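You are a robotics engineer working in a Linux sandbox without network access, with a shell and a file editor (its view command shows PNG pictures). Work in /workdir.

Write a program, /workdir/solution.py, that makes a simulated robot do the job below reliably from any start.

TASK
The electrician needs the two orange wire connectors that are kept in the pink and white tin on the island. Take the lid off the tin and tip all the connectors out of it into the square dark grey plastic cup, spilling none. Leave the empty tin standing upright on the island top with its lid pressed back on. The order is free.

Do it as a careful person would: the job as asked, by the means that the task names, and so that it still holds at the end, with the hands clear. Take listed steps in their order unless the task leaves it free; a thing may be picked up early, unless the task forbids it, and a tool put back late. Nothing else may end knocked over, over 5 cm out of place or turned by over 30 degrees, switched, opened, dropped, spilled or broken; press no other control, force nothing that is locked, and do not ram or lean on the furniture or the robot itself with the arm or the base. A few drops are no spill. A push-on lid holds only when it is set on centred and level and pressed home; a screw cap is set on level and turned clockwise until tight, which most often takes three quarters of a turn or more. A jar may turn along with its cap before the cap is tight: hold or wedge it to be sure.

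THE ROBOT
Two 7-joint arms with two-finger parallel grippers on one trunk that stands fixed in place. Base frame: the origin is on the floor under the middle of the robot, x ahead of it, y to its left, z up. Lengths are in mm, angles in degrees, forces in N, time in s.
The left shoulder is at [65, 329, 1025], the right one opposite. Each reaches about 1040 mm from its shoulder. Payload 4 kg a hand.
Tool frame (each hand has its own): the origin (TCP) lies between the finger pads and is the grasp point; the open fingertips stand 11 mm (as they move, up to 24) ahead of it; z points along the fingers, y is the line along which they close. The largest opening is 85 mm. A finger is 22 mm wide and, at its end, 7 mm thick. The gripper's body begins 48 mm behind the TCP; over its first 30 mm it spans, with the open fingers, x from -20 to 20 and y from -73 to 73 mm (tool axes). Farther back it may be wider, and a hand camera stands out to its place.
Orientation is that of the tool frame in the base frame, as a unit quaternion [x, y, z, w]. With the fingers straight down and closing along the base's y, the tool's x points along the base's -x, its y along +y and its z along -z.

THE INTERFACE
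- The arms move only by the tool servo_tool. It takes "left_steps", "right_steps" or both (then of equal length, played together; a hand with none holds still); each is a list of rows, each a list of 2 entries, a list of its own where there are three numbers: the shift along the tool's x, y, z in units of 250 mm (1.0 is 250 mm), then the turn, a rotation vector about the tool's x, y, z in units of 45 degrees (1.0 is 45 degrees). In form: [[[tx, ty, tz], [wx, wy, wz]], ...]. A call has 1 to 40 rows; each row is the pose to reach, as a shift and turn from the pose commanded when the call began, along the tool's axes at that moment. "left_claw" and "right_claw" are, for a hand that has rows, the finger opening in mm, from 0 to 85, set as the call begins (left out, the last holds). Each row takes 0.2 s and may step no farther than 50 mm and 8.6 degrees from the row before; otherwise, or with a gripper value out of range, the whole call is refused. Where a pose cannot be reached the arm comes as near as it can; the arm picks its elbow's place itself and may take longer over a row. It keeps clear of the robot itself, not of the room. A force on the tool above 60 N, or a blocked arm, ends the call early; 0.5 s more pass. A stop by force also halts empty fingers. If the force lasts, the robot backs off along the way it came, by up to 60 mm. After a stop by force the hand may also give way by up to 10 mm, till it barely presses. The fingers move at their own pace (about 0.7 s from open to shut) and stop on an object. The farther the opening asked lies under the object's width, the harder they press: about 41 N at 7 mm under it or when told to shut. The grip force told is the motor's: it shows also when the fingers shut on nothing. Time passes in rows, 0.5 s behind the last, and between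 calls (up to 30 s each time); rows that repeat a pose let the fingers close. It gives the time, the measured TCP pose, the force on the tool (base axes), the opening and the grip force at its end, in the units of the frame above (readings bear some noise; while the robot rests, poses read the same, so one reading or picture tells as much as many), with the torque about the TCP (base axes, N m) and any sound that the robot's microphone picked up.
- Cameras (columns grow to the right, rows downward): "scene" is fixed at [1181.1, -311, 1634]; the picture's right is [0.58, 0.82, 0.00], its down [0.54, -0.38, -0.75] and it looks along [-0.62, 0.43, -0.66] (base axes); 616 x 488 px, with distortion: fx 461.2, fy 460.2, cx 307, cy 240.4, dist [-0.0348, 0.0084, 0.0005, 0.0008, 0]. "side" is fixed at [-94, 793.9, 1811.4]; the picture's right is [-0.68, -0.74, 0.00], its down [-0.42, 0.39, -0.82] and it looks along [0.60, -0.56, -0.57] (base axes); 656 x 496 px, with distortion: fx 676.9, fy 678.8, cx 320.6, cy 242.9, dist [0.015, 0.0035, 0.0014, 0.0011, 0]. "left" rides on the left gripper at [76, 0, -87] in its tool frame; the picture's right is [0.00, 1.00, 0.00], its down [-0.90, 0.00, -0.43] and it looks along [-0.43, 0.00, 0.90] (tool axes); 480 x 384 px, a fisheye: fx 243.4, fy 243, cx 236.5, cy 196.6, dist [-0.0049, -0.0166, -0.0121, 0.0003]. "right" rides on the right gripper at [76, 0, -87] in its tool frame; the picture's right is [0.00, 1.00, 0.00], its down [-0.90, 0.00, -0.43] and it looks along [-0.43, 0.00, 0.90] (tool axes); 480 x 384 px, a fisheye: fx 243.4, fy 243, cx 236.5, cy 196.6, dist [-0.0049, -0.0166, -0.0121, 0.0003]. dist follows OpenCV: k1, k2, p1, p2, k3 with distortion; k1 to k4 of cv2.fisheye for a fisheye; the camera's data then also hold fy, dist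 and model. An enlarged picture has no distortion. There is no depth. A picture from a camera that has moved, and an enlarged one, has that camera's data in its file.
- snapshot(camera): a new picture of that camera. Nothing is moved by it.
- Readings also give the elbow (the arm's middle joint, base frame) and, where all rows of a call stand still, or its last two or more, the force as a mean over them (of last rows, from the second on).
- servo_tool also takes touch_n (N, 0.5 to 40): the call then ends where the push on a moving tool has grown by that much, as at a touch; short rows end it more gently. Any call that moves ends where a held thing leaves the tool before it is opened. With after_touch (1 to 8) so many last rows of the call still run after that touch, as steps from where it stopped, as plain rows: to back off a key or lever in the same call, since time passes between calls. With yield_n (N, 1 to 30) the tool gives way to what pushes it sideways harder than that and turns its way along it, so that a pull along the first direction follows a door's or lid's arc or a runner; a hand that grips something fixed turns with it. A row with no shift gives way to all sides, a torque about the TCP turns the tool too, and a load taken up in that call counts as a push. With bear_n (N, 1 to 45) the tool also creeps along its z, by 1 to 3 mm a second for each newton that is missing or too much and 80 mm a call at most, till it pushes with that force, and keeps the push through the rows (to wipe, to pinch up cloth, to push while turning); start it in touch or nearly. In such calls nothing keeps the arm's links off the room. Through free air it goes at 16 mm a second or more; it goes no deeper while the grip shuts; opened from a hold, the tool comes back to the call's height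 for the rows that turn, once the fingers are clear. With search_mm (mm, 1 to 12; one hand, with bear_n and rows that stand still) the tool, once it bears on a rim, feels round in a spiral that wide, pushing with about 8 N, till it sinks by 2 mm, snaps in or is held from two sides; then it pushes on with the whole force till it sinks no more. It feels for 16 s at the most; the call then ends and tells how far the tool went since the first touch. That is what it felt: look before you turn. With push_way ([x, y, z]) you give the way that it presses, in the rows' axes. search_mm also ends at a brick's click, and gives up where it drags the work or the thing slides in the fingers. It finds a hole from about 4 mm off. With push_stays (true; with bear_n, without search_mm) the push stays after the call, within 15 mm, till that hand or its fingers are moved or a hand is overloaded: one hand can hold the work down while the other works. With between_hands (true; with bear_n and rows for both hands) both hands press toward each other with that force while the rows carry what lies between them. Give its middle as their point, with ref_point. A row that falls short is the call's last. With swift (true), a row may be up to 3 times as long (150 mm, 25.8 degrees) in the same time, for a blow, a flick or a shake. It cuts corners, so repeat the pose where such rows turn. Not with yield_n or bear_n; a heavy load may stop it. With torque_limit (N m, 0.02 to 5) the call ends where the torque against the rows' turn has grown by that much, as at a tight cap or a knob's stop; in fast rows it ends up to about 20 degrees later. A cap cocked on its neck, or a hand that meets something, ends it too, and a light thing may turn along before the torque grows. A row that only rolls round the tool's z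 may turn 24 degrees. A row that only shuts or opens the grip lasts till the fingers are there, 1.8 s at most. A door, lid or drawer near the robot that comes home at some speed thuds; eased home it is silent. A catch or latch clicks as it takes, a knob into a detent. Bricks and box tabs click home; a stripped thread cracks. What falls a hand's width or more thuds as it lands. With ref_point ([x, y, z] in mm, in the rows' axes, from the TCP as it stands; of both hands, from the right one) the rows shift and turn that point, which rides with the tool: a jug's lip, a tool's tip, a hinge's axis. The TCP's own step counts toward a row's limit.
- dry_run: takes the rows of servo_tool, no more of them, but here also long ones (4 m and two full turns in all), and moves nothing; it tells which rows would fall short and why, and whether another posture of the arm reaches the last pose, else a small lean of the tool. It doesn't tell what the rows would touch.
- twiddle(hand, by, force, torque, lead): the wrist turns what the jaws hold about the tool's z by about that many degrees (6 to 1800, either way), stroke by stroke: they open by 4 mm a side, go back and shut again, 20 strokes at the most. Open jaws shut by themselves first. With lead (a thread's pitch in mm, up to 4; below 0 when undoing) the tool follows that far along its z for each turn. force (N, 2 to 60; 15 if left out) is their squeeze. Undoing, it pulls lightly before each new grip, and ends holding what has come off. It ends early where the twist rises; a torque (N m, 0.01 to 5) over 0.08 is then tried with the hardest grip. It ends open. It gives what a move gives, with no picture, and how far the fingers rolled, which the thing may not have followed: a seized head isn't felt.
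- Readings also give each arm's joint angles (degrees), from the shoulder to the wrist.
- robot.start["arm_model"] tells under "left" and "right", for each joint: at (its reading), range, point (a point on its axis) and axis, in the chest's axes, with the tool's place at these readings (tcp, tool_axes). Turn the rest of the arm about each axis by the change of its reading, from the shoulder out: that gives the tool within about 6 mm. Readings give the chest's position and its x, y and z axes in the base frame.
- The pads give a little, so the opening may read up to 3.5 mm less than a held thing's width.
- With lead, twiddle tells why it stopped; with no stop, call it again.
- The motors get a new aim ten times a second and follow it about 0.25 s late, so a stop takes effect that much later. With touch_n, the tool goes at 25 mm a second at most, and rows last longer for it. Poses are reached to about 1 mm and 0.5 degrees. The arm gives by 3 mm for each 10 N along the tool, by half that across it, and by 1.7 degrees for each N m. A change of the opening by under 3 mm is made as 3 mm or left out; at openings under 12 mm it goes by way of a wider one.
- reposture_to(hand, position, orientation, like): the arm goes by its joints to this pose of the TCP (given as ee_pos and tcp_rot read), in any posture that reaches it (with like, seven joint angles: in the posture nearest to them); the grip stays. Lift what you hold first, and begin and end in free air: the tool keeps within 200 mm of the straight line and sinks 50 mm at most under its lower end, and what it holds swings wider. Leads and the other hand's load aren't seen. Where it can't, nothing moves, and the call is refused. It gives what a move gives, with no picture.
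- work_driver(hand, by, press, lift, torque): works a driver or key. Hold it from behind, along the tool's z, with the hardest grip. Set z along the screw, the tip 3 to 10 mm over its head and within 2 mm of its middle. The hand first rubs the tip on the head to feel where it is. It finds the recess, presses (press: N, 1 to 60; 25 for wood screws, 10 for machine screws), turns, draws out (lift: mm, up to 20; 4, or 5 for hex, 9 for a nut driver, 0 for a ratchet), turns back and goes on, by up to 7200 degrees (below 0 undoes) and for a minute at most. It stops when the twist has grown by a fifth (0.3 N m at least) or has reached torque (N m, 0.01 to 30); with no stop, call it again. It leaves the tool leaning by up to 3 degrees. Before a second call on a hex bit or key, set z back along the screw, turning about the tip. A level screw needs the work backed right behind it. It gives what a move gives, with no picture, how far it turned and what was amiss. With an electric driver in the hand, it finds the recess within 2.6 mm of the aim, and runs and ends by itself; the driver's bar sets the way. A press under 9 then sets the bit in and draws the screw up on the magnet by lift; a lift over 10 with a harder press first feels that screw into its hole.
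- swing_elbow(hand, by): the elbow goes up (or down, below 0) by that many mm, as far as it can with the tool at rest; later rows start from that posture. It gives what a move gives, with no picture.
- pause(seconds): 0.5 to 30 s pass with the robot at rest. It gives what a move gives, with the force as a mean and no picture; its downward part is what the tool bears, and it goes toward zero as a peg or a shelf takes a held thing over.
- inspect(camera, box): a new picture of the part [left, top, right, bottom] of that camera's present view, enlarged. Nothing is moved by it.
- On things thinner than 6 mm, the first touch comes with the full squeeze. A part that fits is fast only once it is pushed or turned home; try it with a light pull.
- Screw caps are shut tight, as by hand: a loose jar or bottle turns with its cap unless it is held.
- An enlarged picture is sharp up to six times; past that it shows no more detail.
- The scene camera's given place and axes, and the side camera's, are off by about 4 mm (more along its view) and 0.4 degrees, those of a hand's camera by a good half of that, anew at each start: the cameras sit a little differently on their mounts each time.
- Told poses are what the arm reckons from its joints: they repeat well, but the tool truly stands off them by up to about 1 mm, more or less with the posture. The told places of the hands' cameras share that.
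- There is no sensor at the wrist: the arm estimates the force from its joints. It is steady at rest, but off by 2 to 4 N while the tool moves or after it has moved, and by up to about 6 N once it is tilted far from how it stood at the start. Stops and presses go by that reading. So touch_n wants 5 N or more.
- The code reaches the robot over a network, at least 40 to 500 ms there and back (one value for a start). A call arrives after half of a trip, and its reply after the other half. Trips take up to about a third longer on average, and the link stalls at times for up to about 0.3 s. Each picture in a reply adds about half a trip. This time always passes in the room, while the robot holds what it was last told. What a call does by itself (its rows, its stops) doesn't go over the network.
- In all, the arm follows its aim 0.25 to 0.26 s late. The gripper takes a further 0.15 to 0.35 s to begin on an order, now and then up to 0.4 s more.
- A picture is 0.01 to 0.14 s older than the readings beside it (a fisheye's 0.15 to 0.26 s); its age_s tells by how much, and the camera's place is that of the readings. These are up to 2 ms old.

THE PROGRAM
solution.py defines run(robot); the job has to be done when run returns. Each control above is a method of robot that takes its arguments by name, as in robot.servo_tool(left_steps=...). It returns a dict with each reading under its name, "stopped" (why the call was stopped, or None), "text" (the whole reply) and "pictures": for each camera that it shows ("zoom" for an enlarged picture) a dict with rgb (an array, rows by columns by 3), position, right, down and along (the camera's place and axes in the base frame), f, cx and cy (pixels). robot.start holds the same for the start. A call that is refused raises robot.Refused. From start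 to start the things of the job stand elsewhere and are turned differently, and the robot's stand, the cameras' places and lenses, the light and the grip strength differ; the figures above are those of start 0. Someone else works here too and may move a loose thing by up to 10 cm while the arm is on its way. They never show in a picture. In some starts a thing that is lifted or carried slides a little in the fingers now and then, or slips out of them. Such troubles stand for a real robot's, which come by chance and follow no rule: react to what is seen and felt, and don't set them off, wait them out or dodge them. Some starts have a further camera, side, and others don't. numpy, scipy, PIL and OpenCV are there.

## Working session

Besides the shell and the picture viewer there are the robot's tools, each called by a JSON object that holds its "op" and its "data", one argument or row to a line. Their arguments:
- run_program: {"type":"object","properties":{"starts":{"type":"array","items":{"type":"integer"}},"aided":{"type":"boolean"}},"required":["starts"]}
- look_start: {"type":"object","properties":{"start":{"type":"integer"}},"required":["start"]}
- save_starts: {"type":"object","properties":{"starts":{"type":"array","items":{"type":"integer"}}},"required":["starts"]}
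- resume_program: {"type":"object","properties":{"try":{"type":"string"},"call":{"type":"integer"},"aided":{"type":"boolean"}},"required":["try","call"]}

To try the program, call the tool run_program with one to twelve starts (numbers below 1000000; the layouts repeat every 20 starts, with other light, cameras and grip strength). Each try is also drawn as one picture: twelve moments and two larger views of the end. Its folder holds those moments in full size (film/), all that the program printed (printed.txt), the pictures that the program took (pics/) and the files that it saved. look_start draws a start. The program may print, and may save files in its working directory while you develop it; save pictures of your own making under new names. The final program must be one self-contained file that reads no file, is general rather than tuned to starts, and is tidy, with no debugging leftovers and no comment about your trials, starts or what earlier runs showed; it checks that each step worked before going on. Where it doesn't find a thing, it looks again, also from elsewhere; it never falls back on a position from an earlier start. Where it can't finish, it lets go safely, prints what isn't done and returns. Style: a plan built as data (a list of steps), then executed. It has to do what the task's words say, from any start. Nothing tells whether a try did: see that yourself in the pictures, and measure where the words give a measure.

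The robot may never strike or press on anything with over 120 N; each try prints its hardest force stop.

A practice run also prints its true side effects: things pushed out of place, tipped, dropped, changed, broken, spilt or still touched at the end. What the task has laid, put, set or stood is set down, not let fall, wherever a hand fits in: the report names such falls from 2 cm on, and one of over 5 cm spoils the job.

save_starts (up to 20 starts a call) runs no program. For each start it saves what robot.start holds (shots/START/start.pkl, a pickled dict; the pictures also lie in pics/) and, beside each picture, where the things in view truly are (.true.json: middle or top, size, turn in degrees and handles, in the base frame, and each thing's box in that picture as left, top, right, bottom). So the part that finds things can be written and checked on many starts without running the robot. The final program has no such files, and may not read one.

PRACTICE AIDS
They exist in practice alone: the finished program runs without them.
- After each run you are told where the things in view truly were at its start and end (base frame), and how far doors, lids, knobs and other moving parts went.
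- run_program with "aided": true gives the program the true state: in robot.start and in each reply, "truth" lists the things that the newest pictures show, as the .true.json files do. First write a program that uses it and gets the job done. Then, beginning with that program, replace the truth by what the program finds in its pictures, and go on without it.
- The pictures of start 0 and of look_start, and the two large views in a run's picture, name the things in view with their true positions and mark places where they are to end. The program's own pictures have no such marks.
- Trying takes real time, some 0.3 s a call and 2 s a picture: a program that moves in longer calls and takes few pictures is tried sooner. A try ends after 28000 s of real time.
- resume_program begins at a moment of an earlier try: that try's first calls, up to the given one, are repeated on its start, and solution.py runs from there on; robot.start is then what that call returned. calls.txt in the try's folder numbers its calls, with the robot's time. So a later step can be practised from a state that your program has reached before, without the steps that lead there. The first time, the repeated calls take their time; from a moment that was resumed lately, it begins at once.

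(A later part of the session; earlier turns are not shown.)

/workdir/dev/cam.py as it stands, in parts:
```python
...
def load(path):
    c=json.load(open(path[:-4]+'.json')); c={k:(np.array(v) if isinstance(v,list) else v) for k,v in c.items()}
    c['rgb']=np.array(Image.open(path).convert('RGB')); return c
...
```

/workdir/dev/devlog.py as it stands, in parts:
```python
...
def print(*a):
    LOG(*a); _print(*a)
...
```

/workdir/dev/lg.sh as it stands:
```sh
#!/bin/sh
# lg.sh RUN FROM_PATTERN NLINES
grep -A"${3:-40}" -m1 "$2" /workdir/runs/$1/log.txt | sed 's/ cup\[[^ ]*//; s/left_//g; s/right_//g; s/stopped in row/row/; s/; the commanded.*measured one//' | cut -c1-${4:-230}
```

```bash
cd /workdir; for r in 141 142 143 147 155 159; do echo == $r; grep -A5 "DROP" runs/016_start$r/log.txt | grep -v "^STEP\|Could\|--" | sed 's/ser.*|//; s/lid\[.*//' | awk '/DROP/{print;n=0;next}{n++; if(n==3)print}' | cut -c1-170; grep -E "fetch_tin cost" runs/016_start$r/log.txt; done; dev/lg.sh 016_start159 "STEP take_lid" 44 250 | sed 's/F=[^w]*w=/w=/; s/tor\[[^ ]*//g; s/q=\[[^]]*\]//' | grep -v "swi \|STEP put\|STEP lower\|STEP clear\|look_down"
```

```text
== 141
DROP in empty_tin row 2 of 23 at [700.8,213.1,1080.5]
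  #80 136.8  tin[797,293,927]y99t90 cup[869,136,932]y33t0 tor[755,289,899]y169t98 
DROP in stand_tin row 22 of 26 at [694.1,197.0,1084.1]
  #157 330.7  tin[676,197,946]y-3t0 cup[869,136,932]y33t0 tor[875,143,900]y-66t98 
   fetch_tin cost 35.8 of 15
   fetch_tin cost 11.8 of 7
   fetch_tin cost -7.6 of 38
== 142
DROP in empty_tin row 5 of 29 at [653.0,95.7,1076.2]
  #121 224.2  tin[517,60,927]y-49t90 cup[804,39,932]y48t0 tor[513,-77,13]y-69t1 tor[529,66,899]y-42t98 
DROP in stand_tin row 27 of 29 at [583.0,162.9,1077.9]
  #182 375.3  tin[571,162,946]y-89t0 cup[804,40,932]y48t0 tor[829,58,900]y34t98 
   fetch_tin cost -6.4 of 24
== 143
DROP in empty_tin row 3 of 32 at [700.1,287.9,1162.7]
  #83 147.4  tin[821,242,927]y59t90 cup[927,305,932]y16t0 tor[842,235,899]y-169t98 tor[962,160,902]y-29t0 
DROP in stand_tin row 29 of 32 at [669.2,284.8,1164.5]
  #153 315.7  tin[659,290,946]y82t0 cup[927,306,932]y16t0 tor[942,287,900]y-105t98 tor[962,160,902]y-29t0 
   fetch_tin cost 100.0 of 10
   fetch_tin cost 24.1 of 24
== 147
DROP in empty_tin row 3 of 28 at [608.4,-346.0,1075.2]
  #94 163.6  tin[491,-374,929]y34t88 cup[723,-514,932]y-8t0 tor[478,-377,901]y-52t100 
DROP in stand_tin row 22 of 28 at [617.7,-360.2,1073.9]
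  #163 306.4  tin[650,-152,927]y-139t90 cup[723,-514,932]y-8t0 tor[753,-545,900]y-42t98 tor[697,-484,900]y173t98 
   fetch_tin cost -5.7 of 18
   fetch_tin cost -5.5 of 15
== 155
DROP in empty_tin row 0 of 34 at [602.5,165.8,1077.1]
  #86 155.8  tin[612,158,946]y103t0 cup[899,110,932]y-153t0 tor[602,149,900]y104t98 tor[616,137,900]y-102t98 
DROP in stand_tin row 27 of 32 at [672.9,157.8,1077.1]
  #127 248.4  tin[746,54,927]y36t90 cup[899,110,932]y-153t0 tor[913,150,900]y-49t98 tor[883,74,900]y-134t98 
   fetch_tin cost 9.9 of 10
   fetch_tin cost -6.2 of 18
   fetch_tin cost -7.2 of 21
== 159
DROP in empty_tin row 1 of 37 at [605.9,231.1,1074.4]
  #91 176.4  tin[735,275,927]y111t90 cup[883,299,932]y-176t0 tor[746,281,899]y131t98 tor[769,292,899]y25t97 
DROP in stand_tin row 26 of 37 at [707.5,272.7,1074.4]
  #171 365.1  tin[620,188,927]y-44t90 cup[883,299,932]y-176t0 tor[892,299,900]y137t98 tor[918,302,900]y127t98 
   fetch_tin cost 9.9 of 14
   fetch_tin cost -2.8 of 17
   fetch_tin cost -3.7 of 20
STEP take_lid cpu=34
   take_lid cost 0.8 of 4
  #200 436.8 ser l  p=[555.2,489.2,1050.7] w=85.0    | tin[586,209,946]y90t0 lid[553,491,899]y89t0
   rec39 locate lid: [555.0,490.0,892.3] y89.3 q=1.00 moved=[0.6,1.3] err=[2.0,-1.0] 0.3
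  #204 440.1 ser l  p=[554.9,488.9,956.4] w=85.0    | tin[586,209,946]y90t0 lid[553,491,899]y89t0
   rec40 locate lid: [554.5,490.2,892.2] y-0.7 q=0.98 moved=[-0.5,0.2] err=[1.5,-0.8] 0.3
  #207 441.9 ser l  p=[553.8,490.8,926.6] w=85.0    | tin[586,209,946]y90t0 lid[553,491,899]y89t0
  #208 444.6 ser l {'touch_n': 8} p=[554.8,489.7,901.3] w=85.0    | tin[586,209,946]y90t0 lid[553,491,899]y89t0
  #209 446.7 ser l {'claw': 72.0} p=[555.0,489.5,903.0] w=81.5    | tin[586,209,946]y90t0 lid[555,491,899]y89t0
   rec41 in_hand lid: change=[0.3,-1.7,2.2] [-0.0,-0.0,0.0] tool_in_thing=[-1.0,1.2,10.8]
  #211 449.3 ser l  p=[553.6,490.0,1027.5] w=72.4  row 9 (left hand): the held thing left the tool thud | tin[586,209,946]y90t0 lid[554,492,899]y90t0
Could not set the lid on the empty tin: row 9 (left hand): the held thing left the tool
  #212 451.4 ser l {'claw': 85.0} p=[553.6,490.0,1027.9] w=85.0    | tin[586,209,946]y90t0 lid[554,492,899]y90t0
  #213 452.8 ser l  p=[553.9,490.4,1048.2] w=85.0    | tin[586,209,946]y90t0 lid[554,492,899]y90t0
  #214 454.9 ser l  p=[521.4,487.6,1203.3] w=85.0    | tin[586,209,946]y90t0 lid[554,492,899]y90t0
STEP take_stock cpu=34
  #216 461.2 ser l  p=[546.0,217.0,1102.9] w=85.0    | tin[586,209,946]y90t0 lid[554,492,899]y90t0
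   rec42 locate open tin: [586.7,207.0,892.5] y89.7 q=1.00 moved=[0.1,0.0] err=[0.7,-2.0] -0.3
  #218 465.2 ser l  p=[513.7,477.5,1101.9] w=85.0    | tin[586,209,946]y90t0  lid[554,492,899]y90t0
   rec43 locate lid: [555.3,489.5,893.8] y-0.4 q=1.00 moved=[0.8,-0.7] err=[1.3,-2.5] -0.4
STEP take_lid cpu=36
   take_lid cost 0.8 of 4
  #221 470.9 ser l  p=[555.5,489.6,1051.6] w=85.0    | tin[586,209,946]y90t0 lid[554,492,899]y90t0
   rec44 locate lid: [553.9,490.0,892.2] y179.7 q=1.00 moved=[-1.5,0.4] err=[-0.1,-2.0] -0.3
  #224 473.2 ser l  p=[553.3,489.3,955.5] w=85.0    | tin[586,209,946]y90t0 lid[554,492,899]y90t0
   rec45 locate lid: [553.7,490.2,892.2] y-90.3 q=1.00 moved=[-0.2,0.3] err=[-0.3,-1.8] -0.3
  #227 475.0 ser l  p=[554.0,491.1,927.0] w=85.0    | tin[586,209,946]y90t0 lid[554,492,899]y90t0
  #228 477.7 ser l {'touch_n': 8} p=[553.6,489.5,901.6] w=85.0    | tin[586,209,946]y90t0 lid[554,492,899]y90t0
  #229 479.8 ser l {'claw': 72.0} p=[554.0,489.4,902.8] w=81.5    | tin[586,209,946]y90t0 lid[554,492,899]y89t0
   rec46 in_hand lid: change=[0.1,0.8,2.0] [0.1,-0.2,-0.0] tool_in_thing=[0.8,-0.4,10.8]
  #231 482.7 ser l  p=[552.9,489.7,1049.9] w=72.4  row 11 (left hand): the held thing left the tool  | tin[586,209,946]y90t0 lid[551,492,901]y89t0
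Could not set the lid on the empty tin: row 11 (left hand): the held thing left the tool
  #232 484.7 ser l {'claw': 85.0} p=[552.9,489.7,1049.7] w=85.0    | tin[586,209,946]y90t0 lid[551,492,899]y89t0
  #233 485.8 ser l  p=[552.9,489.7,1049.7] w=85.0    | tin[586,209,946]y90t0 lid[551,492,899]y89t0
```

```bash
cd /workdir; dev/lg.sh 016_start143 "STEP fetch_tin" 34 250 | sed 's/M=[^w]*w=/w=/; s/tor\[[^ ]*//g; s/lid\[.*//; s/the force on the tool.*one//' | grep -v "swi \|look_down"; python - <<'E'
import pickle,glob
for f in sorted(glob.glob('/workdir/runs/016_start143/rec*.pkl')):
    r=pickle.load(open(f,'rb')); print(f[-16:-4], r['truth']['glue bottle']['centre'],end='; ')
E
```

```text
STEP fetch_tin cpu=18
   fetch_tin cost 100.0 of 10
  #99 171.8 ser l  p=[820.3,242.5,1063.6] F=[0.8,-0.1,0.0] w=85.1 q=[0,56,-13,20,0,83,26]   | tin[821,242,927]y59t90  
  #100 177.8 ser l {'touch_n': 8} p=[821.3,244.3,937.4] F=[0.7,1.0,0.8] w=85.1 q=[-4,55,-16,46,2,57,27]   | tin[821,242,927]y59t90  
  #101 180.0 ser l {'claw': 64.0} p=[821.3,244.4,937.9] F=[2.0,0.3,0.6] w=73.7 q=[-4,55,-16,46,2,57,27]   | tin[821,244,927]y60t90  
  #102 184.8 ser l  p=[630.1,277.2,1066.0] F=[0.5,-0.8,-3.1] w=73.7 q=[-21,44,-35,49,-2,92,89]   | tin[630,277,1055]y-4t90  
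  #103 192.2 ser l {'touch_n': 6.0} p=[629.9,276.3,938.0] F=[0.2,2.2,-0.8] w=73.7 q=[-23,48,-34,66,0,73,94] row 34 (left hand): the force on the tool changed by as much as was asked; the commanded pose now l  | tin[630,276,927]y-
  #104 194.2 ser l {'claw': 85.0} p=[629.9,276.3,938.0] F=[0.3,1.9,0.3] w=85.1 q=[-23,48,-34,66,0,73,94]   | tin[630,276,927]y-4t90  
  #105 197.6 ser l  p=[630.6,276.1,1037.4] F=[1.9,0.5,-2.1] w=85.1 q=[-22,44,-35,54,-2,87,90]   | tin[630,276,927]y-4t90  
STEP take_stock cpu=19
  #107 203.6 ser l  p=[589.9,288.2,1103.7] F=[0.9,0.3,-1.1] w=85.1 q=[-1,16,-8,80,3,64,-2]   | tin[630,276,927]y-4t90  
   rec19 locate fallen tin: [632.0,284.5,895.2] y-94.1 q=0.90 moved=[1.0,-0.3] err=[2.0,8.5] -0.1
   rec20 fallen_pose centre=[631.4,276.0,927.0] mouth=-94.1
  #111 206.7 ser l  p=[513.4,409.7,1101.2] F=[1.4,-0.6,0.2] w=85.1 q=[-12,6,-2,93,0,60,0]   | tin[630,276,927]y-4t90  
   rec21 locate lid: [554.6,416.3,894.9] y-90.4 q=1.00 moved=[0.1,-0.2] err=[0.6,0.3] -0.4
STEP fetch_tin cpu=20
   fetch_tin cost 24.1 of 24
  #114 215.8 ser l  p=[632.0,276.3,1066.1] F=[0.0,1.4,1.5] w=85.1 q=[13,42,-14,47,33,99,74]   | tin[630,276,927]y-4t90  
  #115 222.0 ser l {'touch_n': 8} p=[631.3,277.3,936.3] F=[0.8,2.9,2.9] w=85.1 q=[11,46,-14,65,34,81,63]   | tin[630,276,927]y-4t90  
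  #116 224.2 ser l {'claw': 64.0} p=[631.3,277.0,936.4] F=[0.4,2.7,3.1] w=73.7 q=[11,46,-14,65,34,81,63]   | tin[631,276,927]y-4t90  
  #117 231.4 ser l  p=[622.2,285.5,1075.5] F=[0.3,-1.0,-1.1] w=73.7 q=[10,10,2,128,-18,-24,13]   | tin[631,285,1076]y90t0  
  #118 239.1 ser l {'touch_n': 6.0} p=[622.3,284.4,945.6] F=[0.4,2.2,1.6] w=73.7 q=[8,32,0,136,-9,-53,2] row 35 (left hand): the force on the tool changed by as much as was asked; the commanded pose now l  | tin[632,284,946]y90t0 t
  #119 241.1 ser l {'claw': 85.0} p=[622.3,284.4,945.6] F=[0.1,2.1,2.4] w=85.1 q=[8,32,0,136,-9,-53,2]   | tin[632,284,946]y90t0  
  #120 244.4 ser l  p=[621.9,284.2,1045.9] F=[0.1,0.6,-0.4] w=85.1 q=[10,14,2,131,-14,-30,8]   | tin[632,284,946]y90t0  
STEP take_stock cpu=22
  #121 247.2 ser l  p=[589.1,288.4,1103.0] F=[0.3,0.7,0.2] w=85.1 q=[12,16,10,81,-4,64,3]   | tin[632,284,946]y90t0  
   rec22 locate open tin: [632.7,284.1,892.8] y89.4 q=1.00 moved=[1.7,-0.7] err=[0.7,0.1] -0.6
  #123 249.7 ser l  p=[513.8,409.3,1100.9] F=[1.4,0.3,1.4] w=85.1 q=[4,6,16,94,-2,61,2]   | tin[632,284,946]y90t0   
   rec23 locate lid: [554.7,416.2,895.0] y-90.4 q=1.00 moved=[0.0,-0.1] err=[0.7,0.2] -0.4
rec01_locate [688.0, 377.0, 982.0]; rec02_locate [688.0, 377.0, 982.0]; rec03_locate [688.0, 377.0, 982.0]; rec04_locate [688.0, 377.0, 982.0]; rec05_locate [688.0, 377.0, 982.0]; rec06_locate [688.0, 377.0, 982.0]; rec07_inhand [688.0, 377.0, 982.0]; rec08_locate [688.0, 377.0, 982.0]; rec09_locate [688.0, 377.0, 982.0]; rec10_locate [688.0, 377.0, 982.0]; rec11_locate [688.0, 377.0, 982.0]; rec12_inhand [688.0, 377.0, 982.0]; rec13_inhand [688.0, 377.0, 982.0]; rec14_locate [688.0, 377.0, 982.0]; rec15_locate [688.0, 377.0, 982.0]; rec16_locate [688.0, 377.0, 982.0]; rec17_fallen [688.0, 377.0, 982.0]; rec18_locate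 [688.0, 377.0, 982.0]; rec19_locate [688.0, 377.0, 982.0]; rec20_fallen [688.0, 377.0, 982.0]; rec21_locate [688.0, 377.0, 982.0]; rec22_locate [688.0, 377.0, 982.0]; rec23_locate [688.0, 377.0, 982.0]; rec24_locate [688.0, 377.0, 982.0]; rec25_locate [688.0, 377.0, 982.0]; rec26_locate [688.0, 377.0, 982.0]; rec27_locate [688.0, 377.0, 982.0]; rec28_inhand [688.0, 377.0, 982.0]; rec29_inhand [688.0, 377.0, 982.0]; rec30_inhand [688.0, 377.0, 982.0]; rec31_locate [688.0, 377.0, 982.0]; rec32_inhand [688.0, 377.0, 982.0]; rec33_locate [688.0, 377.0, 982.0]; rec34_locate [688.0, 377.0, 982.0]; rec35_locate [688.0, 377.0, 982.0]; rec36_locate [688.0, 377.0, 982.0]; rec37_inhand [688.0, 377.0, 982.0]; rec38_inhand [688.0, 377.0, 982.0]; rec39_inhand [757.0, 313.0, 917.0]; rec40_locate [754.0, 314.0, 913.0]; rec41_inhand [754.0, 314.0, 912.0]; rec42_locate [754.0, 314.0, 912.0]; rec43_locate [754.0, 314.0, 912.0]; rec44_locate [754.0, 314.0, 912.0]; 
```

View /workdir/runs/016_start143/film.png

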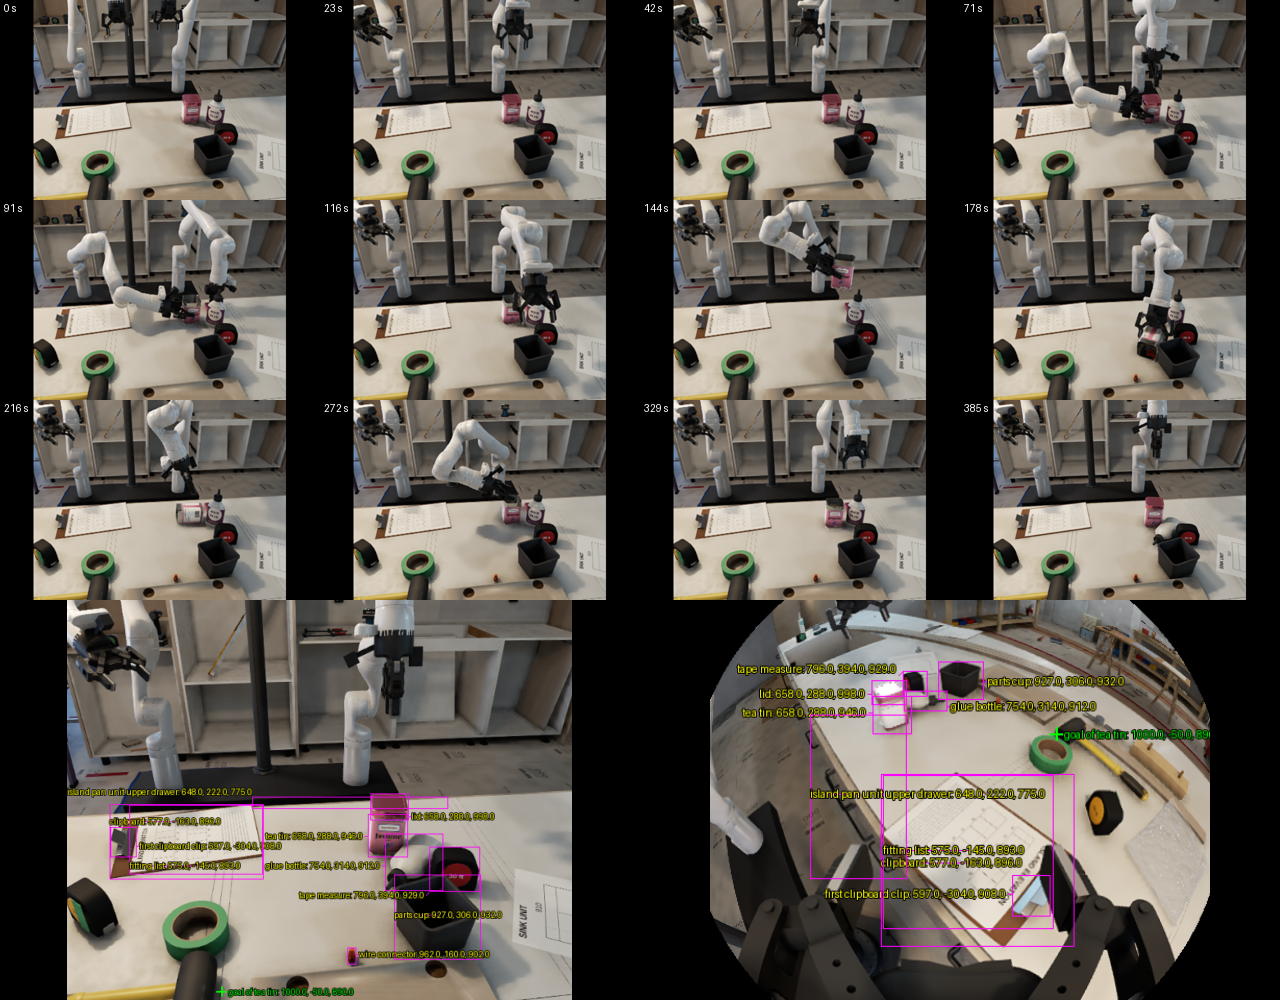

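```bash
cd /workdir; grep -A16 "STEP take_lid" runs/016_start143/log.txt | sed 's/M=[^w]*w=/w=/; s/tor\[[^ ]*//g; s/cup\[[^ ]*//g; s/the force on the tool.*one//' | cut -c1-200;  grep -A6 "STEP set_lid_on" runs/016_start143/log.txt | sed 's/M=[^w]*w=/w=/; s/tor\[[^ ]*//g; s/cup\[[^ ]*//g' | cut -c1-200; grep -A3 "STEP set_lid_on" runs/01[0-3]*/log.txt | grep "ser " | grep -v touch | sed 's/F=.*q=/q=/; s/|.*//' | awk '{print $1,$6,$7}' | sed 's/.log.txt-//' | head -0
```

```text
STEP take_lid cpu=26
   take_lid cost 42.3 of 4
  #163 334.2 ser l  p=[554.1,416.2,1051.2] F=[0.1,1.6,0.1] w=85.1 q=[-19,28,-15,70,7,83,95]   | tin[659,290,946]y82t0   lid[554,416,899]y90t0
  #164 335.1 swi l {'by': 250} p=[554.0,416.2,1051.3] F=[0.1,1.6,0.1] w=85.1 q=[-19,28,-15,70,7,83,95]   | tin[659,290,946]y82t0   lid[554,416,899]y90t0
   rec35 locate lid: [552.5,415.3,892.9] y-90.4 q=1.00 moved=[-1.9,-1.0] err=[-1.5,-0.7] -0.4
  #167 337.0 ser l  p=[552.2,415.2,956.0] F=[0.9,0.5,0.3] w=85.1 q=[-19,31,-15,82,8,68,94]   | tin[659,290,946]y82t0  lid[554,416,899]y90t0
   rec36 locate lid: [552.8,415.1,893.1] y179.6 q=1.00 moved=[0.3,-0.1] err=[-1.2,-0.9] -0.4
  #170 338.5 ser l  p=[552.7,415.0,926.6] F=[1.3,0.5,0.4] w=85.1 q=[-19,33,-14,86,9,63,93]   | tin[659,290,946]y82t0  lid[554,416,899]y90t0
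  #171 341.1 ser l {'touch_n': 8} p=[553.2,415.0,901.3] F=[0.8,0.9,-0.7] w=85.1 q=[-18,35,-14,88,9,59,92]   | tin[659,290,946]y82t0  lid[554,416,899]y90t0
  #172 343.1 ser l {'left_claw': 72.0} p=[553.5,414.6,902.9] F=[0.5,1.4,1.3] w=81.6 q=[-18,34,-14,88,9,59,92]   | tin[659,290,946]y82t0  lid[553,416,899]y90t0
   rec37 in_hand lid: change=[0.5,0.1,2.5] [0.0,0.1,0.0] tool_in_thing=[0.1,0.6,10.4]
  #174 346.0 ser l  p=[553.1,416.2,1049.3] F=[-0.1,0.6,-0.3] w=81.6 q=[-19,28,-15,71,7,83,94]   | tin[659,290,946]y82t0  lid[553,418,1045]y90t0
   rec38 in_hand lid: change=[0.1,0.4,0.2] [0.0,-0.4,0.1] tool_in_thing=[0.1,0.3,10.2]
STEP set_lid_on cpu=27
  #176 348.1 ser l  p=[670.2,364.5,1051.1] F=[0.3,1.3,0.6] w=81.6 q=[-8,46,-15,36,11,98,97]   | tin[658,288,946]y81t0  lid[671,366,1047]y82t0
   rec39 in_hand lid: change=[-0.6,-0.2,0.3] [0.0,0.4,0.0] tool_in_thing=[0.5,0.5,9.9]
   rec40 locate open tin: [656.6,287.7,893.7] y170.3 q=1.00 moved=[-3.7,-1.8] err=[-1.4,-0.3] -0.7
STEP set_lid_on cpu=27
  #176 348.1 ser l  p=[670.2,364.5,1051.1] F=[0.3,1.3,0.6] w=81.6 q=[-8,46,-15,36,11,98,97]   | tin[658,288,946]y81t0  lid[671,366,1047]y82t0
   rec39 in_hand lid: change=[-0.6,-0.2,0.3] [0.0,0.4,0.0] tool_in_thing=[0.5,0.5,9.9]
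   rec40 locate open tin: [656.6,287.7,893.7] y170.3 q=1.00 moved=[-3.7,-1.8] err=[-1.4,-0.3] -0.7
  #179 350.4 ser l  p=[657.2,287.7,1025.6] F=[0.0,0.8,-1.5] w=81.6 q=[-2,43,-16,48,11,90,90]   | tin[658,288,946]y81t0   lid[658,289,1022]y80t0
  #180 352.8 ser l {'touch_n': 6.0} p=[657.0,287.7,1014.8] F=[1.4,1.0,-0.2] w=81.6 q=[-2,43,-16,50,11,88,90] stopped in row 9 (left hand): the force on the tool changed by as much as was asked; the co
  #181 354.3 ser l  p=[657.5,286.6,1043.5] F=[0.9,1.9,-0.8] w=81.6 q=[-1,44,-16,42,11,95,90]   | tin[658,288,946]y80t0   lid[658,288,1040]y80t1
```

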